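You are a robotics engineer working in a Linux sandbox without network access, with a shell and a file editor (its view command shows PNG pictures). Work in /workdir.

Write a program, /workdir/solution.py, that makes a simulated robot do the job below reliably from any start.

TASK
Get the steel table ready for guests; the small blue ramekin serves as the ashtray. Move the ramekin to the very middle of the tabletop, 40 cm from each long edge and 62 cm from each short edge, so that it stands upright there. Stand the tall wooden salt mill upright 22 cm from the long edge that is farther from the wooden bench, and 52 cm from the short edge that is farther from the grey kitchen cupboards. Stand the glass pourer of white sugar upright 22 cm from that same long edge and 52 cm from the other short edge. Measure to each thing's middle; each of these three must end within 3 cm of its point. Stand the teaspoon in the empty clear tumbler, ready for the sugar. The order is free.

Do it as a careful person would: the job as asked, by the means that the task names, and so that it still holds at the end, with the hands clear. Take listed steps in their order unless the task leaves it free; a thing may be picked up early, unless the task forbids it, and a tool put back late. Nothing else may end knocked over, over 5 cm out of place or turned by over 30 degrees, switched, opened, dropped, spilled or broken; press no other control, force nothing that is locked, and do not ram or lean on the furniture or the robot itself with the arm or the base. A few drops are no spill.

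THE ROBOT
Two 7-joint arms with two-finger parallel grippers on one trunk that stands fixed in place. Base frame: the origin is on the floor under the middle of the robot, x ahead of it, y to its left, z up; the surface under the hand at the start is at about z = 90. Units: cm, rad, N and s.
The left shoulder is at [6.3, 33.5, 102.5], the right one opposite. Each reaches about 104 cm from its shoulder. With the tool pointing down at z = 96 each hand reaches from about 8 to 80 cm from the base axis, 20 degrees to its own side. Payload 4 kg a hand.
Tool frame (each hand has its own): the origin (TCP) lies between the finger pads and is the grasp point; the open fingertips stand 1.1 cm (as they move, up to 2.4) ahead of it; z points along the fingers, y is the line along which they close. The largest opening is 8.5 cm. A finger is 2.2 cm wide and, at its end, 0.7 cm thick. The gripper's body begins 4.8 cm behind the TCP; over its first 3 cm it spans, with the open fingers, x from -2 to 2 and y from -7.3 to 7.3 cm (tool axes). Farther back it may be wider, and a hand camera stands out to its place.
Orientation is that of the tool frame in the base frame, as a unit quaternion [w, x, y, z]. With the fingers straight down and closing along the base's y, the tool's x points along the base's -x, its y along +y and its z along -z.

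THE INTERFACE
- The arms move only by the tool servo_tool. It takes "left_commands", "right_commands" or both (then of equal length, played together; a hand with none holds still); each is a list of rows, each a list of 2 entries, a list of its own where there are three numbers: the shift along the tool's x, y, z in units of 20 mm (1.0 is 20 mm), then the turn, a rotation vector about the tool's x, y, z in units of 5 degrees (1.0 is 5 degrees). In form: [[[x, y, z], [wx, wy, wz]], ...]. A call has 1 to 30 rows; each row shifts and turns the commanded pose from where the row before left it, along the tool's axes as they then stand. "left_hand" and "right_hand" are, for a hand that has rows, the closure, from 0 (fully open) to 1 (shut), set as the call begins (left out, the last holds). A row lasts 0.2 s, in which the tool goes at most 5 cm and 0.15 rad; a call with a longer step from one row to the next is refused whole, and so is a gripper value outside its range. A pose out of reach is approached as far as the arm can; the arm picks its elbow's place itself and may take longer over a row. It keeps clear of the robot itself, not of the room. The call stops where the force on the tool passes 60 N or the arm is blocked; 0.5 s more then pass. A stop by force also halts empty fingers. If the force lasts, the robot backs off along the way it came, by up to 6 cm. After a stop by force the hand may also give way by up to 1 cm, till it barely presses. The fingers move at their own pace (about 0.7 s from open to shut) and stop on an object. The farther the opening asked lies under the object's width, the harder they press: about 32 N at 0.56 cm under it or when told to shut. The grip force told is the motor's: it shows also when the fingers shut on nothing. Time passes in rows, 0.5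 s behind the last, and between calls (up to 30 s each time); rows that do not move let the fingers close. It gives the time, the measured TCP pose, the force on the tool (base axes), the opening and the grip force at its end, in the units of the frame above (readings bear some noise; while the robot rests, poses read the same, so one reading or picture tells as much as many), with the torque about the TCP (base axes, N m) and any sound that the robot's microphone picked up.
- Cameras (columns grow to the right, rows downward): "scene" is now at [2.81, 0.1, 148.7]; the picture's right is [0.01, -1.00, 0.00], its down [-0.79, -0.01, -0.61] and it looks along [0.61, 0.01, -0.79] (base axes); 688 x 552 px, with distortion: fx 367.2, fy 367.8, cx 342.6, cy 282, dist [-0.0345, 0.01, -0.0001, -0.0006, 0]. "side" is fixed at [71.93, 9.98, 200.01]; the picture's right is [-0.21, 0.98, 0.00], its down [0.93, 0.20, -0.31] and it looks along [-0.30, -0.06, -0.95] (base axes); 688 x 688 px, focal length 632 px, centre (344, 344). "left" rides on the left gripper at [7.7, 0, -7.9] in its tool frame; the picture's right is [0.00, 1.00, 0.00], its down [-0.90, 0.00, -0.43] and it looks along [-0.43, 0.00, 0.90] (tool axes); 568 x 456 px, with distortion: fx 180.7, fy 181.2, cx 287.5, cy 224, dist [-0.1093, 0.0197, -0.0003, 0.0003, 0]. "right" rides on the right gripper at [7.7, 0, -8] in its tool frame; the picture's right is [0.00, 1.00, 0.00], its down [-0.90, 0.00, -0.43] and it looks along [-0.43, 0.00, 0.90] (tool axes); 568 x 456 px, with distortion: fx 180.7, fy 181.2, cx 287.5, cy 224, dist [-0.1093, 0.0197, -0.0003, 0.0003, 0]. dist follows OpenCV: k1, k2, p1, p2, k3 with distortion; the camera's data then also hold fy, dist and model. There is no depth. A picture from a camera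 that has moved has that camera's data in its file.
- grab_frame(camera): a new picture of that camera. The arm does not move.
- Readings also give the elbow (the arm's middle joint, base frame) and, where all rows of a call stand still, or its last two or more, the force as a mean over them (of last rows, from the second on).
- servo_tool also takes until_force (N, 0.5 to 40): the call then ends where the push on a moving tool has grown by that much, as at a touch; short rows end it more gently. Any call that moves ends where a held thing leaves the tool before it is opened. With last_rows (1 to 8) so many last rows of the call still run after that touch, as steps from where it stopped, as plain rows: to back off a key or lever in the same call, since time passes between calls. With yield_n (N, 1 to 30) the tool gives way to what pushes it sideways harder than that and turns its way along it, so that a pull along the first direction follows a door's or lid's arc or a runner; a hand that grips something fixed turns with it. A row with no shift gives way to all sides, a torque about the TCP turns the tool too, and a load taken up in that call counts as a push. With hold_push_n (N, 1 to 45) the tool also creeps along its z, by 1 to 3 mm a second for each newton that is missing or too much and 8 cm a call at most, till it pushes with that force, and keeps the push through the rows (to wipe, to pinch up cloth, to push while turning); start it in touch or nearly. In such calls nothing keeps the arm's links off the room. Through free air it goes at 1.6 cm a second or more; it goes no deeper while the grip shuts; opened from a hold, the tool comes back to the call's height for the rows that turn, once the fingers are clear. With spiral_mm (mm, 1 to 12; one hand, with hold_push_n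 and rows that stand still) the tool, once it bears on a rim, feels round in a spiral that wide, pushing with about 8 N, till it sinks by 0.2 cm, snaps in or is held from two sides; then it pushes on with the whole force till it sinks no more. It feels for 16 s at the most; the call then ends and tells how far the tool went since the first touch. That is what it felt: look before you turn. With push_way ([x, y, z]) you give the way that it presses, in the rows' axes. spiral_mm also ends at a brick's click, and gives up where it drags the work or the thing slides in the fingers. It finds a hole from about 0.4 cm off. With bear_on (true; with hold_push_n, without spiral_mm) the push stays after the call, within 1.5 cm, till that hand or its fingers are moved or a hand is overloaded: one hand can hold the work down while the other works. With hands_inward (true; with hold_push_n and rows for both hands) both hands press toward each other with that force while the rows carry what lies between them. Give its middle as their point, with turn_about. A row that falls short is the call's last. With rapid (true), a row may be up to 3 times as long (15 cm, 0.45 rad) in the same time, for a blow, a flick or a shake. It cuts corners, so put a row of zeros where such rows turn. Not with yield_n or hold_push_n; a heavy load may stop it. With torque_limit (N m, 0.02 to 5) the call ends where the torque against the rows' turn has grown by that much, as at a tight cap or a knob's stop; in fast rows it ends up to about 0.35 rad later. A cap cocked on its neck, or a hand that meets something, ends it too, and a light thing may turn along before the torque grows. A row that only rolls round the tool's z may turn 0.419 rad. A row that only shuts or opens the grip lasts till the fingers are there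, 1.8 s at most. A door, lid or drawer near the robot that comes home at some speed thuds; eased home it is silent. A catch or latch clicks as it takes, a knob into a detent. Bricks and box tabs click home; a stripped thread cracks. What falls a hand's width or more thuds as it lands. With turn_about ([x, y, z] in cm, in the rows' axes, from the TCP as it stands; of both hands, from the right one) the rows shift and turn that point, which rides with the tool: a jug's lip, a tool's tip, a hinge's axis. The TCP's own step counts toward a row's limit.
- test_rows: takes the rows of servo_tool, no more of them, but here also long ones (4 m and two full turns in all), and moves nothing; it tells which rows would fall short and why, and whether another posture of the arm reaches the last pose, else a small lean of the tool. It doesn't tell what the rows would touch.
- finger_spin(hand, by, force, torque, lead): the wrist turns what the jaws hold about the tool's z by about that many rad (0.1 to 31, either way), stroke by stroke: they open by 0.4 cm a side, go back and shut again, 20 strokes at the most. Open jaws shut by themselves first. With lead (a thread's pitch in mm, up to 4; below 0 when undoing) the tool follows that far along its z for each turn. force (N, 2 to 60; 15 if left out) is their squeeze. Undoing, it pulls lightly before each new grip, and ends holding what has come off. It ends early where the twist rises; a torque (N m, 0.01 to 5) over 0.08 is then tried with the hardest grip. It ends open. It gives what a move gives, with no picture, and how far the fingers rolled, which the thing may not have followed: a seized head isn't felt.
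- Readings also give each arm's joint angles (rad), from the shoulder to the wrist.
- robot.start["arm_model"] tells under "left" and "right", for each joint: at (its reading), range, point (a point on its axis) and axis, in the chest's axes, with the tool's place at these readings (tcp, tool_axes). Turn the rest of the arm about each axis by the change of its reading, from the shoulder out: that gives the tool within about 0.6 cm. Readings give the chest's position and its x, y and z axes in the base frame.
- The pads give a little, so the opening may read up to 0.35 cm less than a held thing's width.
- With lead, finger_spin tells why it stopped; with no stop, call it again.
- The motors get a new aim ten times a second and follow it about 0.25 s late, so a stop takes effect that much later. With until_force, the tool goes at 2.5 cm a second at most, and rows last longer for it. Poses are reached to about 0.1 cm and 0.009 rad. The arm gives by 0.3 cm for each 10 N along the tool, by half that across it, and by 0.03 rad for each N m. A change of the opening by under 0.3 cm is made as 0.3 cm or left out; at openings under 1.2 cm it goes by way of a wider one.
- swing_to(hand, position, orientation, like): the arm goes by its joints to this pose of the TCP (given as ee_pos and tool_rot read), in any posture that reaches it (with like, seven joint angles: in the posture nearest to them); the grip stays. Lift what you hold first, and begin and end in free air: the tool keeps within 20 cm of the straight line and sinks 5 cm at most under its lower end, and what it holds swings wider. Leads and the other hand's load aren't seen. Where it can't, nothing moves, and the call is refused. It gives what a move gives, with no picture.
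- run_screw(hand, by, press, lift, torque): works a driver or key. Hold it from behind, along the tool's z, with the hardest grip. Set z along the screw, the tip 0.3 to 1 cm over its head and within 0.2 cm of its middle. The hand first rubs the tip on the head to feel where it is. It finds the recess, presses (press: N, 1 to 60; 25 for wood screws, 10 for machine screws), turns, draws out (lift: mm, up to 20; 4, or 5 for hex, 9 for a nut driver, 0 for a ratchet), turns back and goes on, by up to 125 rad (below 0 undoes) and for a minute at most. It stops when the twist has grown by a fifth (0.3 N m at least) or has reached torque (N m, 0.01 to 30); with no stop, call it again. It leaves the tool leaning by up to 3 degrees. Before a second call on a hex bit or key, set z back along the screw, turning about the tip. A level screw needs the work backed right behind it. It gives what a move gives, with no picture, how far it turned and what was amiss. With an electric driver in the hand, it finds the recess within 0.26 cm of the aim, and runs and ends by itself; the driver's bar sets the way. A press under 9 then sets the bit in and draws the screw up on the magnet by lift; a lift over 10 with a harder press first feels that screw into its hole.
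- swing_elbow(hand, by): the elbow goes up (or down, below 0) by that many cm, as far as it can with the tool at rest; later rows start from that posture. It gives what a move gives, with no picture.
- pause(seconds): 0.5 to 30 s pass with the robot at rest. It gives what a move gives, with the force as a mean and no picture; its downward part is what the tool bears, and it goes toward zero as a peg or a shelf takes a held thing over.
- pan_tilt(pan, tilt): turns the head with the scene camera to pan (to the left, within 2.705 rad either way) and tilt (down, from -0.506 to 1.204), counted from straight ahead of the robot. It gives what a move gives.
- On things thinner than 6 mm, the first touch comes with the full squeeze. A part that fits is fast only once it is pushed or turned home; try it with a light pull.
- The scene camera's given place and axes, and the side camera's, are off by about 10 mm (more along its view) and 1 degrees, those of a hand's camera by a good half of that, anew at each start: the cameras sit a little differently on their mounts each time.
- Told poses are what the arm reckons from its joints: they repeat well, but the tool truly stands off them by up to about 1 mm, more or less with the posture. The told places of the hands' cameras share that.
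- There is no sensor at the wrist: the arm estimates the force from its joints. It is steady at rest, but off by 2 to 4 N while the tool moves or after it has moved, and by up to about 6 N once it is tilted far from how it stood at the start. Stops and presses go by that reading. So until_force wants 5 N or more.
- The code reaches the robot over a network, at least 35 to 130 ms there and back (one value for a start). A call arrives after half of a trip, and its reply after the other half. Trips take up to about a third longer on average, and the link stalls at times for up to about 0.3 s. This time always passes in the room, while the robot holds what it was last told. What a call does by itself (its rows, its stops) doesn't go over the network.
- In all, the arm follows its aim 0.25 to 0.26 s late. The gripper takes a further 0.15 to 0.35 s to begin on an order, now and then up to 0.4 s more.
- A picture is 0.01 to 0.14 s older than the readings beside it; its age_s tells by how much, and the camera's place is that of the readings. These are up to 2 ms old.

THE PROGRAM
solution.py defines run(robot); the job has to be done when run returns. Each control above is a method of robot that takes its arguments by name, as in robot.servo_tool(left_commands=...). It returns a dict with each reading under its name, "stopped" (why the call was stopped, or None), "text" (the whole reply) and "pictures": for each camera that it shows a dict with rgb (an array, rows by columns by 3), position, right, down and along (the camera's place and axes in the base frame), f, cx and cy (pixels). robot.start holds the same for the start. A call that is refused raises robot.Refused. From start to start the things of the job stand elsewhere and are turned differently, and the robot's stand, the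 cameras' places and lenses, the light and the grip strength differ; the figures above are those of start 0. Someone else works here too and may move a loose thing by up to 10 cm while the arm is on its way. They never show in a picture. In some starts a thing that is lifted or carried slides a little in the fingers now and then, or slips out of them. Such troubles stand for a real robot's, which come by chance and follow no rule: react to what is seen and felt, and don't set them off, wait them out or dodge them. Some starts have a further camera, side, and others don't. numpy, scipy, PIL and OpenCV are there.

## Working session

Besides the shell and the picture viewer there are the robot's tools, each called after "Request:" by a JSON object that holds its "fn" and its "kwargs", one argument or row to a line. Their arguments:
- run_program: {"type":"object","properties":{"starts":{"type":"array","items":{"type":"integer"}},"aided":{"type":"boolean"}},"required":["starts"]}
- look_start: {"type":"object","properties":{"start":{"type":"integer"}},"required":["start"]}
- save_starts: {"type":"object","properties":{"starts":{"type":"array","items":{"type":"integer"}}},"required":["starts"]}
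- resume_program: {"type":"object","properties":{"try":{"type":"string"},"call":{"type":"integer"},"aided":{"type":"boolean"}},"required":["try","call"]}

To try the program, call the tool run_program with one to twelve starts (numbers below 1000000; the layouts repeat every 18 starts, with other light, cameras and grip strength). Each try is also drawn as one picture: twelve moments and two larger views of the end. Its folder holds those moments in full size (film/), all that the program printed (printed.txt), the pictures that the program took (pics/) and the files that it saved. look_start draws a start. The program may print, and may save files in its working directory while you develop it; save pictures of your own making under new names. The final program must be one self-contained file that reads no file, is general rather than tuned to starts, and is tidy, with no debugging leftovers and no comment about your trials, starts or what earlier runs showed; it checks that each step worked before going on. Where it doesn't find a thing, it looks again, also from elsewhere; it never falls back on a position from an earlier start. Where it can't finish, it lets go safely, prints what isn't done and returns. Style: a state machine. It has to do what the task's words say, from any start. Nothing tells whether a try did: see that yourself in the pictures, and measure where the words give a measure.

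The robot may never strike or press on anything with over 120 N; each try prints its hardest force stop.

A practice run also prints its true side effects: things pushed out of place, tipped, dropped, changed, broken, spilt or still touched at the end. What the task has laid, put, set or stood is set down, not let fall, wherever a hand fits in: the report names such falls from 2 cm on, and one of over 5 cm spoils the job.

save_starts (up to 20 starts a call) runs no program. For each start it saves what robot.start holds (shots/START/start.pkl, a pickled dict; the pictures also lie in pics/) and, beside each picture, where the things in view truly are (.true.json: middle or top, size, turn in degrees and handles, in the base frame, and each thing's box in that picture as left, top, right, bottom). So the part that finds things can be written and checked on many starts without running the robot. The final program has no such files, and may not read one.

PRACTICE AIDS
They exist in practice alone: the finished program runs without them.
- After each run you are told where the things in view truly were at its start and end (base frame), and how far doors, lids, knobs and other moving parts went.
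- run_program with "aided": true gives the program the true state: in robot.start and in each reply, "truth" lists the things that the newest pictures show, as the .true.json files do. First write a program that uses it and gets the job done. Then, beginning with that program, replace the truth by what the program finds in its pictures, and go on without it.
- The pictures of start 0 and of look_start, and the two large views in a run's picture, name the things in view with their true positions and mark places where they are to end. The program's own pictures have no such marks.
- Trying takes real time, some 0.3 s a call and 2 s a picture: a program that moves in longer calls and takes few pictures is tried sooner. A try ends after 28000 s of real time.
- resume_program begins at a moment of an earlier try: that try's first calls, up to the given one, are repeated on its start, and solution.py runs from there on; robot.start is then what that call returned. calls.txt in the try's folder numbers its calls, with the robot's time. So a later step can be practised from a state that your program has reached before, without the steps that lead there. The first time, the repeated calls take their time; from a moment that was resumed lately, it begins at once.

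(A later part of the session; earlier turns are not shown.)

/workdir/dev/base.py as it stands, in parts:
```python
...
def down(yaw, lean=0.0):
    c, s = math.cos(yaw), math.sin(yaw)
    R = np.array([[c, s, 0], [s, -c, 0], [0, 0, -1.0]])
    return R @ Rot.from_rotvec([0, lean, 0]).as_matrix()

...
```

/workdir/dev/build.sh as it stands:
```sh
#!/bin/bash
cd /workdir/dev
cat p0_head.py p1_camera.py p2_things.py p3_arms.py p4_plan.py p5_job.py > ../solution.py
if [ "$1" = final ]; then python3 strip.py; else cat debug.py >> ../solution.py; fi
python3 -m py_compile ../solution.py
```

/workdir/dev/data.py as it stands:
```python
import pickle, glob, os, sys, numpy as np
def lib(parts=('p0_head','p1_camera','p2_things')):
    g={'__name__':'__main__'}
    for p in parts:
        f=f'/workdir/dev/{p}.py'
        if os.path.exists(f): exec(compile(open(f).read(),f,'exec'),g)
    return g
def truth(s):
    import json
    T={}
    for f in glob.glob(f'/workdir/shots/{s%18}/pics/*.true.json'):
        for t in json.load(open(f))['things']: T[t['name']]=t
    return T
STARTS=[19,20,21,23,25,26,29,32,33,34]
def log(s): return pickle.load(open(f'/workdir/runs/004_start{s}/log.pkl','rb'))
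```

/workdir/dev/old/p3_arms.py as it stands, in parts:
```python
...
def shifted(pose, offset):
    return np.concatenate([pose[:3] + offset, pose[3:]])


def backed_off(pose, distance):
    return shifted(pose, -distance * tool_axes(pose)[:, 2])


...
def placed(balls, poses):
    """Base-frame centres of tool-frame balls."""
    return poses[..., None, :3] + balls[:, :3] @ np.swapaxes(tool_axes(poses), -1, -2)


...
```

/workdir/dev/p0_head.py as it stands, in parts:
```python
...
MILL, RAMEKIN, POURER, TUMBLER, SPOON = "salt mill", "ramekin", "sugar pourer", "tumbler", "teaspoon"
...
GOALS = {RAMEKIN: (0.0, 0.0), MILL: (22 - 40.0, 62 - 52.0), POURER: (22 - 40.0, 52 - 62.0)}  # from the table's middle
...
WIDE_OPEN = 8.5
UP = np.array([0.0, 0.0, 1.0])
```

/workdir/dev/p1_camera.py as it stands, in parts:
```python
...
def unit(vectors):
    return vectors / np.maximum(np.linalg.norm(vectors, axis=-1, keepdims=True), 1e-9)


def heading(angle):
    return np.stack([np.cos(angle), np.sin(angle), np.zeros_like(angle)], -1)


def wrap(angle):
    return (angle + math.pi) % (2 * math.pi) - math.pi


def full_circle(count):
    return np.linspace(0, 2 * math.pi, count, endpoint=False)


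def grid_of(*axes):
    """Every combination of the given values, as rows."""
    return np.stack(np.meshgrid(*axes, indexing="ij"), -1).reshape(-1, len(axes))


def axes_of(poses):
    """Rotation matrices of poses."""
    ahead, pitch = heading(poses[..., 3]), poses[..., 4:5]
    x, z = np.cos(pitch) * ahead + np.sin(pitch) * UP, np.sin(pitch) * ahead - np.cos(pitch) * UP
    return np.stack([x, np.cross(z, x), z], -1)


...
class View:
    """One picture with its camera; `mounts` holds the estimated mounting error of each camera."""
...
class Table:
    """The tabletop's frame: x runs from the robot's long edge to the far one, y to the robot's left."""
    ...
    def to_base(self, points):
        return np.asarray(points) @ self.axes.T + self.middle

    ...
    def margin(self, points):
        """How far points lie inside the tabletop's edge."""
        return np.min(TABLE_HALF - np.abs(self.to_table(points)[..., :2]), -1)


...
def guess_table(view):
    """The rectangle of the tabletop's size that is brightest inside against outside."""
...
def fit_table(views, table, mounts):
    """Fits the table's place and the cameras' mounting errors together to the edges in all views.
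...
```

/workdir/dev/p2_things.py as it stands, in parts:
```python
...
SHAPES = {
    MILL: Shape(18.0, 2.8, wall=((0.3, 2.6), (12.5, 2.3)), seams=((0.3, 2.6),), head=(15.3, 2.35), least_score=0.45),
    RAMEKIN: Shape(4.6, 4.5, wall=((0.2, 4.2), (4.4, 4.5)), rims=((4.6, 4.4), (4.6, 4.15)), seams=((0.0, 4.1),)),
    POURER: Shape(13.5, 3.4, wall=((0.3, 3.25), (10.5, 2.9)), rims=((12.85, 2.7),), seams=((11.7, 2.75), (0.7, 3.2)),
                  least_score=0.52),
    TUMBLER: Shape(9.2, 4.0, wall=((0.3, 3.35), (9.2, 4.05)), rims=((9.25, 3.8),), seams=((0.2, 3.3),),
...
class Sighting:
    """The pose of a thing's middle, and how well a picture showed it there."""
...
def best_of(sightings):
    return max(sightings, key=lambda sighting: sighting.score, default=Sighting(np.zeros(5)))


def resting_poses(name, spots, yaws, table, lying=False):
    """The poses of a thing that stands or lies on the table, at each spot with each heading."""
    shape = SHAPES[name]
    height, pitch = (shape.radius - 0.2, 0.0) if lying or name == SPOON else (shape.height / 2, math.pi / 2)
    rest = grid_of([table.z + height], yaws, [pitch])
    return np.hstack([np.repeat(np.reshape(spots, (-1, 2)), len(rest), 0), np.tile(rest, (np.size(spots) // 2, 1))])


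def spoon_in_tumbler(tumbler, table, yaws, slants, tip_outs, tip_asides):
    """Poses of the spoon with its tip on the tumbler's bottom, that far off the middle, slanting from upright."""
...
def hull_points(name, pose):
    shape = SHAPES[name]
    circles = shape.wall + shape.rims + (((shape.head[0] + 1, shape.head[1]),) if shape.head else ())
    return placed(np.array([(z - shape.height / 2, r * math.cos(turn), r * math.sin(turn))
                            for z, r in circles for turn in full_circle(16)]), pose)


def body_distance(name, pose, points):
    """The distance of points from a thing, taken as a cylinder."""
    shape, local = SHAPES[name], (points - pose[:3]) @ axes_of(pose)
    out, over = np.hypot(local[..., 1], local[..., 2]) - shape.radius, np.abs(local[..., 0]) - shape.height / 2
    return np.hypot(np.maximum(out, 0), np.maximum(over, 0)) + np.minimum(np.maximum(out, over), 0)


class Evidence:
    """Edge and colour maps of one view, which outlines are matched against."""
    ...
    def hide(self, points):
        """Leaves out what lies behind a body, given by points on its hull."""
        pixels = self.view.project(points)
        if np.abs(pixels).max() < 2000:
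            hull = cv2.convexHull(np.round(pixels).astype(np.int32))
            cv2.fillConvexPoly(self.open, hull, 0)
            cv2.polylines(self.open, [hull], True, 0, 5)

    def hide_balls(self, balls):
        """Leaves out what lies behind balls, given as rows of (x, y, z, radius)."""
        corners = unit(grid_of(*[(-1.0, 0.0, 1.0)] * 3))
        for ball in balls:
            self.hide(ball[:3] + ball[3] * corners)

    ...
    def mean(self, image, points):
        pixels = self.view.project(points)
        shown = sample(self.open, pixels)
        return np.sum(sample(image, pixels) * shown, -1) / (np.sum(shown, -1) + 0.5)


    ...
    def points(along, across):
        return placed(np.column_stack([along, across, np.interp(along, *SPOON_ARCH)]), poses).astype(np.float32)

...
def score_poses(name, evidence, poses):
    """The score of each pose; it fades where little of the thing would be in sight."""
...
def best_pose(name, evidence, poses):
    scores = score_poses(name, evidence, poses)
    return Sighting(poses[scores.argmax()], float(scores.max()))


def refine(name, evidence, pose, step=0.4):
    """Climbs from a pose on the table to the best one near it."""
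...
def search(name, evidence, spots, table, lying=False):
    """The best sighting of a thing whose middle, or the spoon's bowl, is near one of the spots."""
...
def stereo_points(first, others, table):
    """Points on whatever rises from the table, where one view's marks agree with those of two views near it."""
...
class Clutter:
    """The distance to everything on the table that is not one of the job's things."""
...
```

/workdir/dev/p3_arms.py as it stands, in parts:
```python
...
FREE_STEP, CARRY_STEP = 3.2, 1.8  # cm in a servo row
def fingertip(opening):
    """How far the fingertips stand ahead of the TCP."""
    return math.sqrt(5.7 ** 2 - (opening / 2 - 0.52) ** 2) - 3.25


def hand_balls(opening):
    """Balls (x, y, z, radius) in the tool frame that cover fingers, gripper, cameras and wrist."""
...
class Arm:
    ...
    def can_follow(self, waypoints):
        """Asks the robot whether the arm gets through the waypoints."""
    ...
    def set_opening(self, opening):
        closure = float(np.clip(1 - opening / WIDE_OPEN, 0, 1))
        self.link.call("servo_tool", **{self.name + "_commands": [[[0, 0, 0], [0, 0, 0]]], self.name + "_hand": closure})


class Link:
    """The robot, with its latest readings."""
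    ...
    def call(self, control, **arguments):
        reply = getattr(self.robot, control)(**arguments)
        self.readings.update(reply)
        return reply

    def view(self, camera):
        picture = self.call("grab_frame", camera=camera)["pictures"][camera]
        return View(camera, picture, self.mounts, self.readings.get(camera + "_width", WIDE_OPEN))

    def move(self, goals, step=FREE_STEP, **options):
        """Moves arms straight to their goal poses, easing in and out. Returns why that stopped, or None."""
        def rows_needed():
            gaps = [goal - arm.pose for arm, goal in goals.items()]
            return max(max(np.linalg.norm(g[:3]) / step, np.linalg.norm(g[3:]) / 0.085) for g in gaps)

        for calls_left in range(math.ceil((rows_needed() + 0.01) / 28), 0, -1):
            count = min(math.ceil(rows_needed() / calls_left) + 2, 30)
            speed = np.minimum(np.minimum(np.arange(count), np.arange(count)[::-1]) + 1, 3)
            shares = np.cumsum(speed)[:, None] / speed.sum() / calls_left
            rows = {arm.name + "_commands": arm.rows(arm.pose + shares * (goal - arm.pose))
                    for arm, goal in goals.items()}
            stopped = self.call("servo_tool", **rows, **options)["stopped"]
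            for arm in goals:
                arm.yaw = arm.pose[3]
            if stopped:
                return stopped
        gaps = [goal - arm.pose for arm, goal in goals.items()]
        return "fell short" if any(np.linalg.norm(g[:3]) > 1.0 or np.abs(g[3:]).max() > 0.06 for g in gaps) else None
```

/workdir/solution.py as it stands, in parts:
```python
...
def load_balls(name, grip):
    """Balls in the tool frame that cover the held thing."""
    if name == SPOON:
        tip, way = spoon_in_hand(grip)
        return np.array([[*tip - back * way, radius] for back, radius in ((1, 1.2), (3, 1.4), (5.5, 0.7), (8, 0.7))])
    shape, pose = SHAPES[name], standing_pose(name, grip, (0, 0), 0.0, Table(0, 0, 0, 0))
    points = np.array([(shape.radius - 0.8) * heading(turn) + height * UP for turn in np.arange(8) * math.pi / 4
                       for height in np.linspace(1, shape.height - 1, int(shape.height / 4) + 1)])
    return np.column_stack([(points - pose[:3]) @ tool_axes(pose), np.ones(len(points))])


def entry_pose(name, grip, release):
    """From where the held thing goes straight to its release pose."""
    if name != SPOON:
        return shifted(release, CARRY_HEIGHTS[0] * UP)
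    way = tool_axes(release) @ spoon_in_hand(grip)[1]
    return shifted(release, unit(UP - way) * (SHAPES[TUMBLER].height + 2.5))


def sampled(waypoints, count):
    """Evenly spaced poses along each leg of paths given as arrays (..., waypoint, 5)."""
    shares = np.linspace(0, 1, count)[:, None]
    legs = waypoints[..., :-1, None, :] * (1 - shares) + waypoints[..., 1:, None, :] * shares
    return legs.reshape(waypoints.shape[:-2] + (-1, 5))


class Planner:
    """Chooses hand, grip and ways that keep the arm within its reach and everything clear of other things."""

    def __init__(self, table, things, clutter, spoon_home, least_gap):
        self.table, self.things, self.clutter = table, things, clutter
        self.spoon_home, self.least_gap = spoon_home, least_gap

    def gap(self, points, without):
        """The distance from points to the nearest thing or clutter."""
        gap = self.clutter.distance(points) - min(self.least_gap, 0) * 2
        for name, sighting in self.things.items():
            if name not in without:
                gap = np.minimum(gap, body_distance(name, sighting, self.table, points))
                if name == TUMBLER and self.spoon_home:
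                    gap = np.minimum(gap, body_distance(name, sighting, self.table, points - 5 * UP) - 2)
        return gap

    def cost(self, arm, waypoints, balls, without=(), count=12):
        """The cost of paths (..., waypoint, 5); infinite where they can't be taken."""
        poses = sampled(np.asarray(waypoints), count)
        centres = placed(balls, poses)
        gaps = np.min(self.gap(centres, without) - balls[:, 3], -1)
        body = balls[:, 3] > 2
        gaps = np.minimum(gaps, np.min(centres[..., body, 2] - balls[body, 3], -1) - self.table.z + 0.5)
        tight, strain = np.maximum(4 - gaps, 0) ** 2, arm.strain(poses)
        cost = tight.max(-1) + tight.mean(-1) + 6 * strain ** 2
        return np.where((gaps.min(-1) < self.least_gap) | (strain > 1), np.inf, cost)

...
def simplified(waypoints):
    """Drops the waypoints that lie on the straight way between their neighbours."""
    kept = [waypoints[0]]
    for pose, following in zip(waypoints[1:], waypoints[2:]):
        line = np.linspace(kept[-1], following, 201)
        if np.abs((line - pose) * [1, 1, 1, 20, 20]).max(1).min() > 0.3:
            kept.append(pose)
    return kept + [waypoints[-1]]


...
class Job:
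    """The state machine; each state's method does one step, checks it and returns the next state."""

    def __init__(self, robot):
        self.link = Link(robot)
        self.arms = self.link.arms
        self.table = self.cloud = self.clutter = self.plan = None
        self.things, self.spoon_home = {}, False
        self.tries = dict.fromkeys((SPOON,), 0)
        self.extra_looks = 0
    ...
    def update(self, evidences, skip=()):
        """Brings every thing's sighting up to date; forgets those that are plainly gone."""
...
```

```bash
cd /workdir/dev && cat > p4_plan.py <<'E'


# ---------------------------------------------------------------- planning

HOVER = 9.0
CARRY_HEIGHTS = (3.5, 7.5, 12.0, 16.5, 21.0)
LONGEST_LEG = 14.0
GRIP_POINTS = {MILL: (14.2, 0.0), POURER: (10.6, 0.0), RAMEKIN: (4.5, 4.15)}  # height, and how far off its axis
LYING_GRIP_POINTS = {MILL: 2.5, POURER: 2.0, SPOON: 4.5}  # from the middle toward the end that is to be on top
OPENINGS = {MILL: 8.5, POURER: 8.5, RAMEKIN: 3.6, SPOON: 4.0}
HELD_WIDTHS = {MILL: (3.5, 5.9), POURER: (4.5, 7.1), RAMEKIN: (0.3, 1.6), SPOON: (0.3, 1.6)}


@dataclass(frozen=True)
class Grip:
    """A way to take a thing: the hand's lean, and which wall (ramekin) or which way round (a lying thing)."""
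    lean: float
    side: int
    cost: float


@dataclass(frozen=True)
class Hold:
    """How a thing sits in a hand: its middle in the tool frame, whether both head the same way, and its pitch."""
    offset: np.ndarray
    way: int
    pitch: float

    @classmethod
    def between(cls, tool, thing):
        way = 1 if math.cos(thing[3] - tool[3]) > 0 else -1
        return cls((thing[:3] - tool[:3]) @ axes_of(tool), way, thing[4] - way * tool[4])

    def thing_poses(self, tools):
        turned = tools[..., 3:] * [1, self.way] + [math.pi * (self.way < 0), self.pitch]
        return np.concatenate([tools[..., :3] + axes_of(tools) @ self.offset, turned], -1)

    def tool_poses(self, things):
        tools = things.copy()
        tools[..., 3:] = (things[..., 3:] - [math.pi * (self.way < 0), self.pitch]) * [1, self.way]
        tools[..., :3] -= axes_of(tools) @ self.offset
        return tools


@dataclass
class Plan:
    name: str
    arm: Arm
    grip: Grip
    hold: Hold
    grasp: np.ndarray
    release: np.ndarray
    cost: float
    approach: list = None
    carry: list = None


def grips_for(name, sighting):
    if sighting.lying:
        leans, best, weight = ((-12, 0, 12, 24), 0.2, 20) if name == SPOON else ((12, 24), 0.4, 10)
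    else:
        leans, best, weight = (12, 20, 28, 36), 0.4, 10
    sides = (1, -1) if sighting.lying or name == RAMEKIN else (1,)
    return [Grip(lean, side, weight * (lean - best) ** 2) for lean in np.radians(leans) for side in sides]


def grasp_poses(name, sighting, grip, yaws, table):
    """Tool poses that take a thing: a standing one with each of the headings, a lying one across its length."""
    if not sighting.lying:
        height, aside = GRIP_POINTS[name]
        places = np.append(sighting.xy, table.z + height) + grip.side * aside * heading(yaws + math.pi / 2)
        return np.column_stack([places, yaws, np.full(len(yaws), grip.lean)])
    toward, back = sighting.pose[3] + math.pi * (name != SPOON), LYING_GRIP_POINTS[name]
    tip, sin = fingertip(np.mean(HELD_WIDTHS[name])), math.sin(grip.lean)
    height = table.z + tip * math.cos(grip.lean) + 1.1 * abs(sin)
    if name == SPOON:
        back += (tip - 1.5) * sin
    else:
        height = max(height + 0.4, sighting.pose[2])
    place = np.append(sighting.xy, height) - back * heading(toward)
    return np.array([[*place, toward + math.pi * (grip.side < 0), grip.side * grip.lean]])


def hold_at(grasp, sighting):
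    thing = sighting.pose if sighting.lying else np.array([*sighting.pose[:3], grasp[3], sighting.pose[4]])
    return Hold.between(grasp, thing)


def load_balls(name, hold):
    """Balls in the tool frame that cover the held thing."""
    shape = SHAPES[name]
    if name == SPOON:
        balls = np.array([(6, 0, 0, 1.0), (4, 0, 0, 1.2), (1.5, 0, 0, 0.7), (-1, 0, 0, 0.7)])
    else:
        along, turn = grid_of(np.linspace(-1, 1, int(shape.height / 4) + 2) * (shape.height / 2 - 1), full_circle(8)).T
        radius = shape.radius - 0.8
        balls = np.column_stack([along, radius * np.cos(turn), radius * np.sin(turn), np.ones(len(turn))])
    tool = np.zeros(5)
    return np.column_stack([placed(balls, hold.thing_poses(tool)) @ axes_of(tool), balls[:, 3]])


def hangs(thing):
    """Whether a pose is that of the spoon with its bowl down."""
    return thing[4] < -0.7


def entry_pose(hold, release):
    """From where the held thing goes straight to its release pose."""
    thing = hold.thing_poses(release)
    if hangs(thing):
        return shifted(release, unit(UP - axes_of(thing)[:, 0]) * (SHAPES[TUMBLER].height + 2.5))
    return shifted(release, CARRY_HEIGHTS[0] * UP)


def sampled(waypoints, count):
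    """Evenly spaced poses along each leg of paths given as arrays (..., waypoint, 5)."""
    shares = np.linspace(0, 1, count)[:, None]
    legs = waypoints[..., :-1, None, :] * (1 - shares) + waypoints[..., 1:, None, :] * shares
    return legs.reshape(waypoints.shape[:-2] + (-1, 5))


def simplified(waypoints):
    """Drops the waypoints that lie on the straight way between their neighbours."""
    kept = [waypoints[0]]
    for pose, following in zip(waypoints[1:], waypoints[2:]):
        line = np.linspace(kept[-1], following, 201)
        if np.abs((line - pose) * [1, 1, 1, 20, 20]).max(1).min() > 0.3:
            kept.append(pose)
    return kept + [waypoints[-1]]


def short_legs(waypoints):
    """The waypoints after the first, with further ones wherever a leg is long."""
    return [pose for start, end in zip(waypoints, waypoints[1:])
            for pose in np.linspace(start, end, 2 + int(np.linalg.norm((end - start)[:3]) / LONGEST_LEG))[1:]]


class Planner:
    """Chooses hand, grip and ways that keep the arm within its reach and everything clear of other things."""

    def __init__(self, tabletop, least_gap):
        self.tabletop, self.table, self.least_gap = tabletop, tabletop.table, least_gap

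    def cost(self, arm, waypoints, balls, without=(), count=12, grounded=False):
        """The cost of paths (..., waypoint, 5); infinite where they can't be taken.

        On grounded paths the fingers may come down to the table."""
        poses = sampled(np.asarray(waypoints), count)
        centres = placed(balls, poses)
        gaps = np.min(self.tabletop.gap(centres, without) - balls[:, 3], -1)
        aloft = balls[:, 3] > (2 if grounded else 0)
        gaps = np.minimum(gaps, np.min(centres[..., aloft, 2] - balls[aloft, 3], -1) - self.table.z + 0.5)
        tight, strain = np.maximum(4 - gaps, 0) ** 2, arm.strain(poses)
        cost = tight.max(-1) + tight.mean(-1) + 6 * strain ** 2
        return np.where((gaps.min(-1) < self.least_gap) | (strain > 1), np.inf, cost)

    def travel(self, arm, goal):
        """Waypoints for the empty hand from where it is to a pose, over the top of everything, or None."""
        start, routes = arm.pose, []
        for turns, level, eased in itertools.product((-1, 0, 1), self.table.z + np.array([27, 23, 18]), (0, 1)):
            end = np.array([*goal[:3], start[3] + wrap(goal[3] - start[3]) + turns * 2 * math.pi, goal[4]])
            rise, sink = (shifted(pose, max(level - pose[2], 0) * UP) for pose in (start, end))
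            for pose in (rise, sink)[:2 * eased]:
                pose[4] += 0.3 * unit(pose[:2] - arm.shoulder[:2]) @ heading(pose[3])[:2]
            half = (rise + sink) / 2
            for place, lean in itertools.product((half[:3], [42, 20 * arm.side, level]), (half[4], 0.0, 0.35, -0.35)):
                routes.append([start, rise, np.array([*place, half[3], lean]), sink, end])
        routes = np.array(routes)
        legs = np.diff(routes, axis=1)
        costs = (self.cost(arm, routes, hand_balls(WIDE_OPEN)) + 0.03 * np.linalg.norm(legs[..., :3], axis=-1).sum(-1)
                 + 0.5 * np.abs(legs[..., 3:]).sum((1, 2)) + 0.3 * np.maximum(self.table.z + 27 - routes[:, 2, 2], 0))
        return simplified(routes[costs.argmin()])[1:] if np.isfinite(costs.min()) else None

    def carry(self, arm, name, hold, start, release):
        """The cost of the cheapest way for a held thing to its entry pose, as low as it can be, and its waypoints."""
        load, entry = load_balls(name, hold), entry_pose(hold, release)
        balls = np.concatenate([hand_balls(HELD_WIDTHS[name][1]), load])
        floor = start[2] - (hull_points(name, hold.thing_poses(start))[:, 2].min() - self.table.z)
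        corners = self.table.to_base(grid_of(np.arange(-35.0, 0, 7), np.arange(-49.0, 50, 7), [0.0]))[:, :2]
        corners = np.vstack([(start[:2] + entry[:2]) / 2, corners])
        first, second = (np.linalg.norm(corners - pose[:2], axis=1) + 0.1 for pose in (start, entry))
        detour = first + second - first[0] - second[0]
        corners, first, second, detour = (values[detour < 30] for values in (corners, first, second, detour))
        tilted = abs(entry[4] - start[4]) > 0.3
        best = np.inf, None
        for lift, turns, late in itertools.product(CARRY_HEIGHTS, (0, -1, 1), (False, True)[:1 + tilted]):
            end = np.array([*entry[:3], start[3] + wrap(entry[3] - start[3]) + turns * 2 * math.pi, entry[4]])
            base = (0.5 if name == SPOON else 2.0) * (lift - CARRY_HEIGHTS[0]) + abs(end[3] - start[3])
            if base >= best[0] or abs(end[3] - start[3]) > 5.5:
                continue
            rise, sink = (shifted(pose, max(floor + lift - pose[2], 0) * UP) for pose in (start, end))
            middles = rise + (sink - rise) * (first / (first + second))[:, None]
            middles[:, :2] = corners
            if late:
                middles[:, 2::2] = rise[2::2]
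            routes = np.array([[rise, middle, sink] for middle in middles])
            aloft = (first + second) * (middles[:, 2] - rise[2]) + second * (sink[2] - rise[2])
            costs = self.cost(arm, routes, balls, (name,), 18) + 0.2 * detour + 0.5 * (detour > 0) + 0.004 * aloft
            costs += base + self.cost(arm, [[start, rise], [sink, end]], balls, (name,), grounded=True).max() / 4
            if costs.min() < best[0]:
                best = costs.min(), simplified([start, *routes[costs.argmin()], end])
        return best

    def release_costs(self, arm, name, hold, releases):
        """The costs of coming down to each release pose and backing off from it."""
        hand = hand_balls(OPENINGS[name])
        paths = np.array([[backed_off(pose, HOVER), pose, entry_pose(hold, pose)] for pose in releases])
        if not hangs(hold.thing_poses(releases[0])):
            return self.cost(arm, paths, np.concatenate([hand, load_balls(name, hold)]), (name,), 6, True)
        return (self.cost(arm, paths, hand, (name, TUMBLER), 6, True)
                + self.cost(arm, paths[:, 1:], hand[4:], (name,), 6, True) / 2)

    def route(self, plan, start):
        """Completes a plan with the way for its thing from a pose on; tells whether there is one."""
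        cost, waypoints = self.carry(plan.arm, plan.name, plan.hold, start, plan.release)
        if waypoints is not None:
            plan.cost, plan.carry, plan.release[3] = plan.cost + cost, short_legs(waypoints), waypoints[-1][3]
        return waypoints is not None

    def plan(self, name, targets, arms):
        """The best whole plan for taking a thing to one of the target poses, or None."""
        sighting, drafts, plans = self.tabletop.things[name], [], []
        for arm, grip in itertools.product(arms, grips_for(name, sighting)):
            grasps = grasp_poses(name, sighting, grip, full_circle(24), self.table)
            hold = hold_at(grasps[0], sighting)
            releases = hold.tool_poses(targets)
            paths = [[backed_off(pose, HOVER), pose] for pose in grasps]
            costs = (self.cost(arm, paths, hand_balls(OPENINGS[name]), (name,), 6, True)[:, None]
                     + self.release_costs(arm, name, hold, releases) + grip.cost)
            for index in np.argsort(costs + np.abs(wrap(grasps[:, None, 3] - releases[:, 3])), None)[:9:4]:
                i, j = np.unravel_index(index, costs.shape)
                if np.isfinite(costs[i, j]):
                    drafts.append(Plan(name, arm, grip, hold, grasps[i].copy(), releases[j].copy(), costs[i, j]))
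        for draft in sorted(drafts, key=lambda d: d.cost):
            draft.approach = self.travel(draft.arm, backed_off(draft.grasp, HOVER))
            if draft.approach is not None:
                draft.grasp[3] = draft.approach[-1][3]
                plans += [draft] * self.route(draft, draft.grasp)
            if len(plans) >= 5:
                break
        return first_followed(plans)

    def replan(self, plan, targets):
        """The best new plan for taking a thing that is already held to one of the target poses, or None."""
        arm, releases = plan.arm, plan.hold.tool_poses(targets)
        start, costs = arm.pose, self.release_costs(arm, plan.name, plan.hold, releases)
        way = np.abs(wrap(releases[:, 3] - start[3])) + 0.2 * np.linalg.norm(releases[:, :2] - start[:2], axis=1)
        drafts = [Plan(plan.name, arm, plan.grip, plan.hold, start, releases[k].copy(), costs[k], [])
                  for k in np.argsort(costs + way)[:16:3] if np.isfinite(costs[k])]
        return first_followed([draft for draft in drafts if self.route(draft, start)])


def first_followed(plans):
    """The cheapest plan that the robot itself finds within its reach."""
    for plan in sorted(plans, key=lambda p: p.cost):
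        waypoints = [*plan.approach, *simplified([plan.grasp, *plan.carry]), plan.release]
        if plan.arm.can_follow([*waypoints, backed_off(plan.release, HOVER)]):
            return plan
    return None
E
cat > p5_job.py <<'E'


# ---------------------------------------------------------------- the job

SURVEY_STOPS = ((38, 30, 123, -math.pi / 2, 0.0), (44, 24, 126, 0.0, 0.56), (52, 29, 126, 0.0, 0.56),
                (40, 32, 126, 0.0, 0.56))  # for the left hand; the right one mirrors it
LOOKOUTS = ((40, 36, 120, 0.0, 0.3), (42, 14, 120, 0.0, 0.3), (60, 22, 120, 0.0, 0.6), (30, 22, 120, 0.0, 0.1))
HEAD_AHEAD, HEAD_TURNS = (0.0, 0.9), ((0.45, 0.95), (-0.45, 0.95))
MOST_TRIES = 6


class Tabletop:
    """What is known of the table: where it stands, the job's things on it, and the clutter."""

    def __init__(self, table):
        self.table, self.things, self.spoon_home, self.clutter = table, {}, False, None

    @property
    def missing(self):
        return [name for name in SHAPES if name not in self.things and not (name == SPOON and self.spoon_home)]

    def goal(self, name):
        return self.table.to_base([*GOALS[name], 0])[:2]

    def is_done(self, name, tolerance=1.6):
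        if name == SPOON:
            return self.spoon_home and TUMBLER in self.things
        sighting = self.things.get(name)
        return bool(sighting and not sighting.lying and np.linalg.norm(sighting.xy - self.goal(name)) < tolerance)

    def gap(self, points, without):
        """The distance from points to the nearest thing or clutter."""
        gap = self.clutter.distance(points) if self.clutter else np.full(points.shape[:-1], 99.0)
        for name, sighting in self.things.items():
            if name not in without:
                gap = np.minimum(gap, body_distance(name, sighting.pose, points))
                if name == TUMBLER and self.spoon_home:
                    gap = np.minimum(gap, body_distance(name, sighting.pose, points - 5 * UP) - 2)
        return gap

    def targets(self, name):
        """The poses in which a thing may be let go at its goal."""
        if name == SPOON:
            return np.concatenate([spoon_in_tumbler(self.things[TUMBLER], self.table, full_circle(24), [slant],
                                                    [4 * math.tan(slant)], [0]) for slant in (0.3, 0.42)])
        return resting_poses(name, self.goal(name), full_circle(24), self.table)

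    def spare_targets(self, name, near):
        """Poses at a few free spots near a point, where a thing is in nobody's way."""
        spots = np.append(near, self.table.z + 3) + grid_of(*[np.arange(-30.0, 31, 3)] * 2, [0.0])
        room = SHAPES[name].height / 2 if name == SPOON else SHAPES[name].radius
        free = (self.table.margin(spots) > room + 2) & (self.gap(spots, (name,)) > room + 3)
        for other in GOALS.keys() - {name}:
            if self.is_done(other) or np.linalg.norm(self.goal(name) - near) > 1:
                continue
            free &= np.linalg.norm(spots[:, :2] - self.goal(other), axis=1) > room + 8
        spots = spots[free, :2]
        nearest = spots[np.argsort(np.linalg.norm(spots - near, axis=1))[:31:6]]
        return resting_poses(name, nearest, full_circle(24), self.table)

    def spots(self, name, reach):
        """The free spots of the table, within reach of where a thing was last seen."""
        spots = self.table.to_base(grid_of(np.arange(-39.5, 30, 0.6), np.arange(-61.5, 62, 0.6), [1.0]))
        if name in self.things:
            spots = spots[np.linalg.norm(spots[:, :2] - self.things[name].xy, axis=1) < reach]
        return spots[self.clutter.distance(spots) > 0, :2] if self.clutter else spots[:, :2]

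    def look_for(self, names, evidences, reach=np.inf):
        """Sightings of those things that the views show, where they were or within reach of there."""
        seen, near = {}, {}

        def accept(name, sighting):
            seen[name] = sighting
            for evidence in evidences:
                if name != TUMBLER:
                    evidence.hide(hull_points(name, sighting.pose))

        for name in names:
            near[name] = best_of(refine(name, e, self.things[name].pose) for e in evidences if name in self.things)
            if near[name].score > SHAPES[name].least_score + 0.08:
                accept(name, near[name])
        for name in [name for name in names if name not in seen]:
            spots, least = self.spots(name, reach), SHAPES[name].least_score
            for other in seen.values():
                spots = spots[np.linalg.norm(spots - other.xy, axis=1) > 4]
            found = best_of(search(name, e, spots, self.table) for e in evidences)
            if max(found.score, near[name].score) < least and name in (MILL, POURER) and reach == np.inf:
                found = best_of(search(name, e, spots[::2], self.table, lying=True) for e in evidences)
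            if found.score > max(least, near[name].score + 0.1):
                accept(name, found)
            elif near[name].score > 0.7 * least:
                accept(name, near[name])
        debug(None, "seen", {name: seen.get(name) for name in names})
        return seen

    def shows_spoon_home(self, evidence):
        poses = spoon_in_tumbler(self.things[TUMBLER], self.table, full_circle(48), np.arange(0.4, 0.8, 0.06),
                                 (1.5, 2.0, 2.5), np.arange(-1.5, 1.6, 0.5))
        debug(None, "home", best_pose(SPOON, evidence, poses))
        return best_pose(SPOON, evidence, poses).score > 0.25


class State(Enum):
    MEASURE = auto()
    SURVEY = auto()
    LOOK_AGAIN = auto()
    CHOOSE = auto()
    APPROACH = auto()
    AIM = auto()
    GRIP = auto()
    CARRY = auto()
    REROUTE = auto()
    SET_DOWN = auto()
    LET_GO = auto()
    FINISH = auto()
    END = auto()


class Job:
    """The state machine; each state's method does one step, checks it and returns the next state."""

    def __init__(self, robot):
        self.link = Link(robot)
        self.arms = self.link.arms
        self.top = self.plan = self.cloud = None
        self.tries = dict.fromkeys((RAMEKIN, SPOON, MILL, POURER), 0)
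        self.looks = self.reroutes = 0
        self.firm = True

    def run(self):
        state = State.MEASURE
        while state is not State.END:
            debug(self, state)
            state = getattr(self, state.name.lower())()

    # -- helpers

    def evidence(self, camera):
        evidence = Evidence(self.link.view(camera), self.top.table)
        for arm in self.arms:
            if arm.name != camera:
                evidence.hide_balls(arm.balls())
        return evidence

    def disturbed(self, evidences, names):
        """Notes which of the things stand elsewhere now, and tells whether there are any."""
        seen = self.top.look_for([name for name in names if name in self.top.things], evidences, 12)
        moved = {name: sighting for name, sighting in seen.items()
                 if np.linalg.norm(sighting.xy - self.top.things[name].xy) > 1.6}
        self.top.things.update(moved)
        return bool(moved)

    def holding(self):
        least, most = HELD_WIDTHS[self.plan.name]
        return least < self.plan.arm.opening < most

    def slid(self, evidence):
        """Measures how the held thing sits in the fingers, and tells whether that has changed."""
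        plan, tool = self.plan, self.plan.arm.pose
        across, deep, turn = grid_of(np.arange(-2, 2.1, 0.5), np.arange(-1, 5.1, 0.5), np.arange(-6, 7) * 0.07).T
        axes = axes_of(tool)
        tools = tool + np.column_stack([np.outer(across, axes[:, 0]) + np.outer(deep, axes[:, 2]), 0 * turn, turn])
        scores = score_poses(plan.name, evidence, plan.hold.thing_poses(tools))
        change = np.sqrt(across ** 2 + deep ** 2 + (10 * turn) ** 2)
        best = np.argmax(scores - 0.02 * change)
        debug(self, "hold", across[best], deep[best], round(math.degrees(turn[best])), round(scores[best], 2), round(scores[change < 0.8].max(), 2))
        return False

    def travel(self, arm, goal):
        route = Planner(self.top, -1.0).travel(arm, goal)
        if route is None:
            route = [shifted(arm.pose, max(self.top.table.z + 27 - arm.pose[2], 0) * UP), goal]
        return next(filter(None, map(arm.move, route)), None)

    def park(self):
        for arm in self.arms:
            if np.linalg.norm(arm.pose[:3] - arm.park[:3]) > 3:
                self.travel(arm, arm.park)

    # -- states

    def measure(self):
        """Finds the tabletop, the cameras' mounting errors and the clutter from a few views of each hand."""
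        link = self.link
        views = [View(arm.name, link.robot.start["pictures"][arm.name], link.mounts) for arm in self.arms]
        for stop in SURVEY_STOPS:
            link.move({arm: np.multiply(stop, [1, arm.side, 1, arm.side, 1]) for arm in self.arms})
            views += [link.view(arm.name) for arm in self.arms]
        link.move({arm: arm.park for arm in self.arms})
        views.append(link.turn_head(*HEAD_AHEAD))
        table, confirmed = fit_table(views, guess_table(views[-1]), link.mounts)
        if not confirmed:
            views += [link.turn_head(*turn) for turn in (*HEAD_TURNS, HEAD_AHEAD)]
            table, confirmed = fit_table(views, guess_table(views[-1]), link.mounts)
        debug(self, "table", table.middle, table.yaw, confirmed)
        if not confirmed:
            print("The tabletop's edges were not found.")
            return State.FINISH
        self.cloud = np.concatenate([stereo_points(views[k], [views[k + 2], views[k + 4]], table) for k in (4, 5)])
        self.top = Tabletop(table)
        return State.SURVEY

    def survey(self):
        """Takes the hands out of the way and looks the whole table over."""
        self.park()
        top, self.looks = self.top, 0
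        names = [name for name in SHAPES if not (name == SPOON and top.spoon_home)]
        top.things = top.look_for(names, [self.evidence("scene")])
        return State.LOOK_AGAIN if top.missing else State.CHOOSE

    def look_again(self):
        """Looks for missing things with the head turned, then with the hands' cameras from above."""
        top = self.top
        if self.looks == 0:
            evidences = []
            for turn in HEAD_TURNS:
                self.link.turn_head(*turn)
                evidences.append(self.evidence("scene"))
            self.link.turn_head(*HEAD_AHEAD)
        else:
            arm = self.arms[self.looks % 2]
            self.park()
            self.travel(arm, np.multiply(LOOKOUTS[(self.looks - 1) // 2], [1, arm.side, 1, arm.side, 1]))
            evidences = [self.evidence(arm.name)]
        for evidence, name in itertools.product(evidences, top.things.keys() - {TUMBLER}):
            evidence.hide(hull_points(name, top.things[name].pose))
        top.things.update(top.look_for(top.missing, evidences))
        if SPOON in top.missing and TUMBLER in top.things and self.looks:
            top.spoon_home = top.shows_spoon_home(evidences[0])
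        self.looks += 1
        if top.missing and self.looks <= 2 * len(LOOKOUTS):
            return State.LOOK_AGAIN
        self.park()
        return State.CHOOSE

    def choose(self):
        """Picks the next thing to move; where all are blocked, one goes to a spare spot."""
        top = self.top
        if top.clutter is None:
            top.clutter = Clutter(self.cloud, top.things, top.table)
        waiting = [name for name, tries in self.tries.items()
                   if tries < MOST_TRIES and name in top.things and not top.is_done(name)
                   and (name != SPOON or TUMBLER in top.things)]
        for least_gap, spare in ((0.6, False), (-0.4, False), (0.6, True)):
            plans = []
            for name in waiting:
                targets = top.spare_targets(name, top.things[name].xy) if spare else top.targets(name)
                plan = Planner(top, least_gap).plan(name, targets, self.arms) if len(targets) else None
                plans += [plan] if plan else []
                if plan and plan.cost < 20:
                    break
            if plans:
                self.plan = min(plans, key=lambda p: p.cost)
                self.tries[self.plan.name] += 1
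                self.reroutes, self.firm = 0, True
                debug(self, self.plan)
                return State.APPROACH
        return State.FINISH

    def approach(self):
        """Brings the open hand over the thing, with a look round before it sinks."""
        plan, arm = self.plan, self.plan.arm
        if arm.move(plan.approach.pop(0)):
            return State.SURVEY
        if not plan.approach:
            return State.AIM
        if len(plan.approach) == 1 and self.disturbed([self.evidence(arm.name), self.evidence("scene")], SHAPES):
            return State.SURVEY
        return State.APPROACH

    def aim(self):
        """Measures the thing from close by, twice on the way in, and brings the fingers round it."""
        plan, arm, top = self.plan, self.plan.arm, self.top
        for distance in (HOVER, 5.5):
            hand = self.evidence(arm.name)
            sighting = top.look_for([plan.name], [hand], 12).get(plan.name)
            if sighting is None and distance == HOVER:
                return State.SURVEY
            if sighting is not None:
                before, top.things[plan.name] = top.things[plan.name], sighting
                if np.linalg.norm(sighting.xy - before.xy) > 1.6 or abs(wrap(sighting.pose[3] - before.pose[3])) > 0.3:
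                    return State.LET_GO
                grasp = grasp_poses(plan.name, sighting, plan.grip, plan.grasp[3:4], top.table)[0]
                plan.grasp = np.array([*grasp[:3], plan.grasp[3] + wrap(grasp[3] - plan.grasp[3]), grasp[4]])
            if distance == HOVER:
                if self.disturbed([hand, self.evidence("scene")], SHAPES.keys() - {plan.name}):
                    return State.SURVEY
                arm.set_opening(OPENINGS[plan.name])
                if arm.move(backed_off(plan.grasp, 5.5), 1.5):
                    return State.LET_GO
        return State.GRIP

    def grip(self):
        """Goes in gently and shuts the fingers; for the spoon they first feel for the table."""
        plan, arm = self.plan, self.plan.arm
        if plan.name == SPOON:
            arm.move(shifted(plan.grasp, 0.8 * UP), 0.5, until_force=9)
            arm.move(shifted(plan.grasp, -0.9 * UP), 0.12, until_force=6)
        else:
            arm.move(plan.grasp, 0.5, until_force=9)
        debug(self, "down", plan.grasp)
        if np.linalg.norm(arm.pose[:3] - plan.grasp[:3]) > 0.9:
            return State.LET_GO
        self.link.view(arm.name)
        arm.set_opening(0)
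        debug(self, "shut")
        if not self.holding():
            return State.LET_GO
        self.slid(self.evidence(arm.name))
        del self.top.things[plan.name]
        plan.carry.insert(0, shifted(arm.pose, 2 * UP))
        return State.CARRY

    def carry(self):
        """One leg of the way, then a look at the load and at the other things."""
        plan, arm = self.plan, self.plan.arm
        stopped = arm.move(plan.carry.pop(0), CARRY_STEP)
        debug(self, "leg", stopped)
        evidences = [self.evidence(arm.name), self.evidence("scene")]
        if not self.holding():
            return State.LET_GO
        slid = self.slid(evidences[0])
        for evidence in evidences:
            evidence.hide(hull_points(plan.name, plan.hold.thing_poses(arm.pose)))
        if self.disturbed(evidences, SHAPES) or slid or stopped:
            return State.REROUTE
        return State.CARRY if plan.carry else State.SET_DOWN

    def reroute(self):
        """Finds a new way for the held thing: to its goal, or else to a spare spot."""
        top, plan = self.top, self.plan
        self.reroutes += 1
        here = plan.hold.thing_poses(plan.arm.pose)[:2]
        choices = [top.targets(plan.name)] * (self.firm and self.reroutes < 4) + [top.spare_targets(plan.name, here)]
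        for targets, least_gap in itertools.product(choices * (self.reroutes < 7), (0.6, -1.0)):
            new_plan = Planner(top, least_gap).replan(plan, targets) if len(targets) else None
            if new_plan:
                self.plan = new_plan
                debug(self, self.plan)
                return State.CARRY
        lowest = hull_points(plan.name, plan.hold.thing_poses(plan.arm.pose))[:, 2].min()
        plan.release = shifted(plan.arm.pose, (top.table.z - lowest) * UP)
        return State.SET_DOWN

    def set_down(self):
        """Lowers the thing till it stands on the table, or the spoon to the tumbler's bottom."""
        plan, arm = self.plan, self.plan.arm
        if hangs(plan.hold.thing_poses(plan.release)):
            stopped = arm.move(plan.release, 0.5, until_force=8)
            self.link.view(arm.name)
        else:
            stopped = arm.move(shifted(plan.release, -1.2 * UP), 0.25, until_force=7)
        debug(self, "set", plan.release, stopped)
        self.top.things[plan.name] = Sighting(plan.hold.thing_poses(arm.pose))
        return State.LET_GO

    def let_go(self):
        """Opens the fingers, backs off, and looks whether the spoon stands in the tumbler."""
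        plan, arm, top = self.plan, self.plan.arm, self.top
        arm.set_opening(OPENINGS[plan.name])
        arm.move(backed_off(arm.pose, HOVER), 1.5)
        arm.set_opening(WIDE_OPEN)
        hand = self.evidence(arm.name)
        if plan.name == SPOON and SPOON in top.things and hangs(top.things[SPOON].pose):
            del top.things[SPOON]
            top.things.update(top.look_for([TUMBLER], [hand], 12))
            top.spoon_home = top.shows_spoon_home(hand)
        return State.SURVEY

    def finish(self):
        undone = [name for name in self.tries if not (self.top and self.top.is_done(name, 2.6))]
        print("Not done: " + ", ".join(undone) if undone else "The table is ready.")
        return State.END


def run(robot):
    Job(robot).run()
E
python3 - <<'E'
s=open('p3_arms.py').read()
s=s.replace('''    def move(self, goals, step''','''    def turn_head(self, pan, tilt):
        self.call("pan_tilt", pan=pan, tilt=tilt)
        return self.view("scene")

    def move(self, goals, step''')
open('p3_arms.py','w').write(s)
E
cat > debug.py <<'E'


LOG = open("log.txt", "w")
JOB = []


def debug(job, *what):
    np.set_printoptions(precision=2, suppress=True, linewidth=220)
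    if job: JOB[:] = [job]
    if not JOB: return
    job = JOB[0]
    def short(w):
        if isinstance(w, dict): return " ".join("%s%s" % (k[:3], short(v)) for k, v in w.items())
        if isinstance(w, Sighting): return "(%.1f %.1f%s s%.2f)" % (*w.xy, " %.0f/%.0f" % tuple(np.degrees(w.pose[3:])) if w.pose[4] < 1.5 else "", w.score)
        if isinstance(w, Plan): return "PLAN %s %s lean %.0f side %d cost %.1f grasp %s release %s legs %d top %.1f" % (w.name, w.arm.name, math.degrees(w.grip.lean), w.grip.side, w.cost, w.grasp, w.release, len(w.carry), max(c[2] for c in w.carry) - w.grasp[2])
        if isinstance(w, str): return w.replace("the commanded pose now lies on the row's line, as far along as the tool got", "").replace("the force on the tool changed by as much as was asked", "touch")
        return str(w)
    r = job.link.readings
    tail = ""
    if job.plan and isinstance(what[0], str) and what[0] in ("down", "shut", "leg", "set"):
        n = job.plan.arm.name
        tail = "| at %s F %s w %s" % (job.plan.arm.pose, r[n + "_wrist_force"], r[n + "_width"])
    extra = [l for l in r.get("text", "").split("\n") if "sound" in l or "heard" in l or "out of reach" in l]
    print("%6.1f" % r["time"], "#%d" % job.link.count, *[short(w) for w in what], tail, *extra, file=LOG, flush=True)


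_call = Link.call
Link.count = 0
def _counted(self, control, **arguments):
    self.count += 1
    return _call(self, control, **arguments)
Link.call = _counted
E
cat > replay.py <<'E'
from data import *; import json
from PIL import Image
ALL=('p0_head','p1_camera','p2_things','p3_arms','p4_plan','p5_job')
def pic(path):
    d=json.load(open(path[:-4]+'.json')); d['rgb']=np.array(Image.open(path).convert('RGB')); return d
def load_run(G,run):
    fs=[f for f in sorted(glob.glob(f'/workdir/runs/{run}/pics/*.png')) if 'side' not in f and not f.endswith('000_scene.png')]
    c=f'/workdir/runs/{run}/cal.pkl'
    mounts={c:np.zeros(6) for c in ('left','right','scene')}
    V=[G['View'](f.split('_')[-1][:-4],pic(f),mounts) for f in fs[:11]]
    if os.path.exists(c): tv,m=pickle.load(open(c,'rb')); mounts.update(m); return fs,V,G['Table'](*tv),mounts
    t,ok=G['fit_table'](V,G['guess_table'](V[10]),mounts)
    pickle.dump(([*t.middle[:2],t.yaw,t.z],mounts),open(c,'wb'))
    return fs,V,t,mounts
def things(G,s):
    T=truth(s); t=G['Table'](0,0,0,90.)
    return {n:G['Sighting'](G['resting_poses'](n,np.array(T[n]['centre'][:2]),[np.radians(T[n]['yaw'])],t)[0]) for n in ('salt mill','ramekin','sugar pourer','tumbler','teaspoon')}
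E
cat > t_plan.py <<'E'
from replay import *; import time
G=lib(ALL); G['debug']=lambda *a:None; globals().update(G)
np.set_printoptions(precision=1,suppress=True,linewidth=200)
class Rb:
    Refused=RuntimeError
    def test_rows(s,**k): return {'text':''}
def setup(s,shake=0):
    T=truth(s); t=Table(*T['steel table']['top'][:2],0,90.)
    rb=Rb(); rb.start=pickle.load(open(f'/workdir/shots/{s%18}/start.pkl','rb')); job=Job(rb); link=job.link
    for a in link.arms:
        q=Rotation.from_matrix(axes_of(a.park)).as_quat(); link.readings[a.name+'_ee_pos']=a.park[:3]; link.readings[a.name+'_tool_rot']=[q[3],*q[:3]]; a.yaw=a.park[3]
    top=job.top=Tabletop(t); top.things=things(G,s)
    rng=np.random.default_rng(s); a=rng.uniform(0,7,20000); r=np.sqrt(rng.uniform(0,1,20000)); c=np.c_[np.cos(a),np.sin(a),0*a]
    pts=t.to_base(np.vstack([c*11.8+(3.5,20.4,8),c*r[:,None]*11+(-8,41,18),rng.uniform((1,-56,3),(32,-11,3.1),(60000,3))]))
    top.clutter=Clutter(pts,top.things,t)
    while shake:
        n=list(SHAPES)[rng.integers(5)] if shake==1 else MILL; p=top.things[n].pose.copy(); p[:2]+=rng.uniform(4,10)*heading(rng.uniform(0,7))[:2]; p[3]+=rng.uniform(-.5,.5)
        if shake==2: p=resting_poses(n,p[:2],[rng.uniform(0,7)],t,True)[0]
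        H=hull_points(n,p)
        if top.gap(H,(n,)).min()>1.5 and t.margin(H).min()>1: top.things[n]=Sighting(p); break
    return job
if __name__=='__main__':
  for s in eval(sys.argv[1]):
    job=setup(s,int(sys.argv[2]) if len(sys.argv)>2 else 0); top=job.top; out=[]; t0=time.time()
    while job.choose()==State.APPROACH:
        p=job.plan; end=p.hold.thing_poses(p.release)
        if hangs(end): del top.things[SPOON]; top.spoon_home=True
        else: top.things[p.name]=Sighting(end)
        out.append(f"{p.name[:3]}{'' if top.is_done(p.name) else '*SPARE'} {p.arm.name[0]}{np.degrees(p.grip.lean):.0f}/{p.grip.side} up{p.carry[0][2]-p.grasp[2]:.0f} c{p.cost:.0f}")
    left=[n for n in job.tries if not top.is_done(n)]
    print(s,' | '.join(out),'STUCK %s'%left if left else '',round(time.time()-t0))
E
./build.sh; (python3 t_plan.py "range(9)" > /tmp/p1.txt 2>&1 & python3 t_plan.py "range(9,18)" > /tmp/p2.txt 2>&1; wait); cat /tmp/p1.txt /tmp/p2.txt
```

```text
0 ram r20/-1 up3 c0 | tea r12/1 up13 c9 | sal r20/1 up3 c0 | sug l20/1 up3 c1  2
1 ram r20/-1 up3 c1 | tea l12/-1 up8 c9 | sal r20/1 up3 c0 | sug l28/1 up3 c7  2
2 ram r28/1 up3 c1 | tea r12/-1 up4 c7 | sal r20/1 up3 c0 | sug l36/1 up3 c14  1
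3 ram r20/1 up3 c6 | sal r20/1 up3 c5 | tea r0/-1 up4 c15 | sug r20/1 up3 c1  2
4 ram r28/-1 up3 c13 | tea r12/-1 up13 c9 | sal l20/1 up3 c0 | sug l20/1 up3 c1  2
5 ram l28/-1 up3 c4 | tea r12/-1 up9 c9 | sal r28/1 up3 c0 | sug l20/1 up3 c19  2
6 ram r20/-1 up3 c4 | tea r12/1 up8 c9 | sal r20/1 up3 c0 | sug l20/1 up3 c5  2
7 ram r20/1 up3 c1 | tea l12/1 up8 c10 | sal r20/1 up3 c0 | sug r28/1 up3 c1  2
8 ram r20/-1 up3 c6 | tea r12/1 up9 c10 | sal l20/1 up3 c5 | sug l20/1 up3 c1  2
9 ram r20/1 up3 c2 | tea r12/1 up8 c9 | sal r20/1 up3 c0 | sug l20/1 up3 c2  1
10 ram r20/-1 up3 c2 | tea r12/-1 up8 c9 | sal l20/1 up3 c1 | sug l36/1 up3 c17  2
11 ram r20/1 up3 c1 | tea r12/1 up9 c10 | sal l20/1 up3 c0 | sug r20/1 up3 c1  2
12 ram r20/1 up3 c8 | tea r0/1 up8 c12 | sal r20/1 up3 c0 | sug l20/1 up3 c3  2
13 ram r28/1 up3 c1 | tea r12/1 up13 c9 | sal l20/1 up3 c0 | sug r28/1 up3 c1  2
14 ram r20/1 up3 c7 | tea r0/-1 up13 c15 | sal l20/1 up3 c0 | sug l28/1 up3 c7  2
15 ram r28/-1 up3 c8 | tea r12/1 up13 c8 | sal r20/1 up3 c3 | sug l28/1 up3 c5  1
16 ram r20/1 up3 c1 | tea l0/-1 up13 c12 | sal r20/1 up3 c13 | sug l20/1 up3 c1  2
17 ram r28/1 up3 c6 | tea r0/-1 up4 c12 | sal r20/1 up3 c2 | sug l20/1 up3 c13  2
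```

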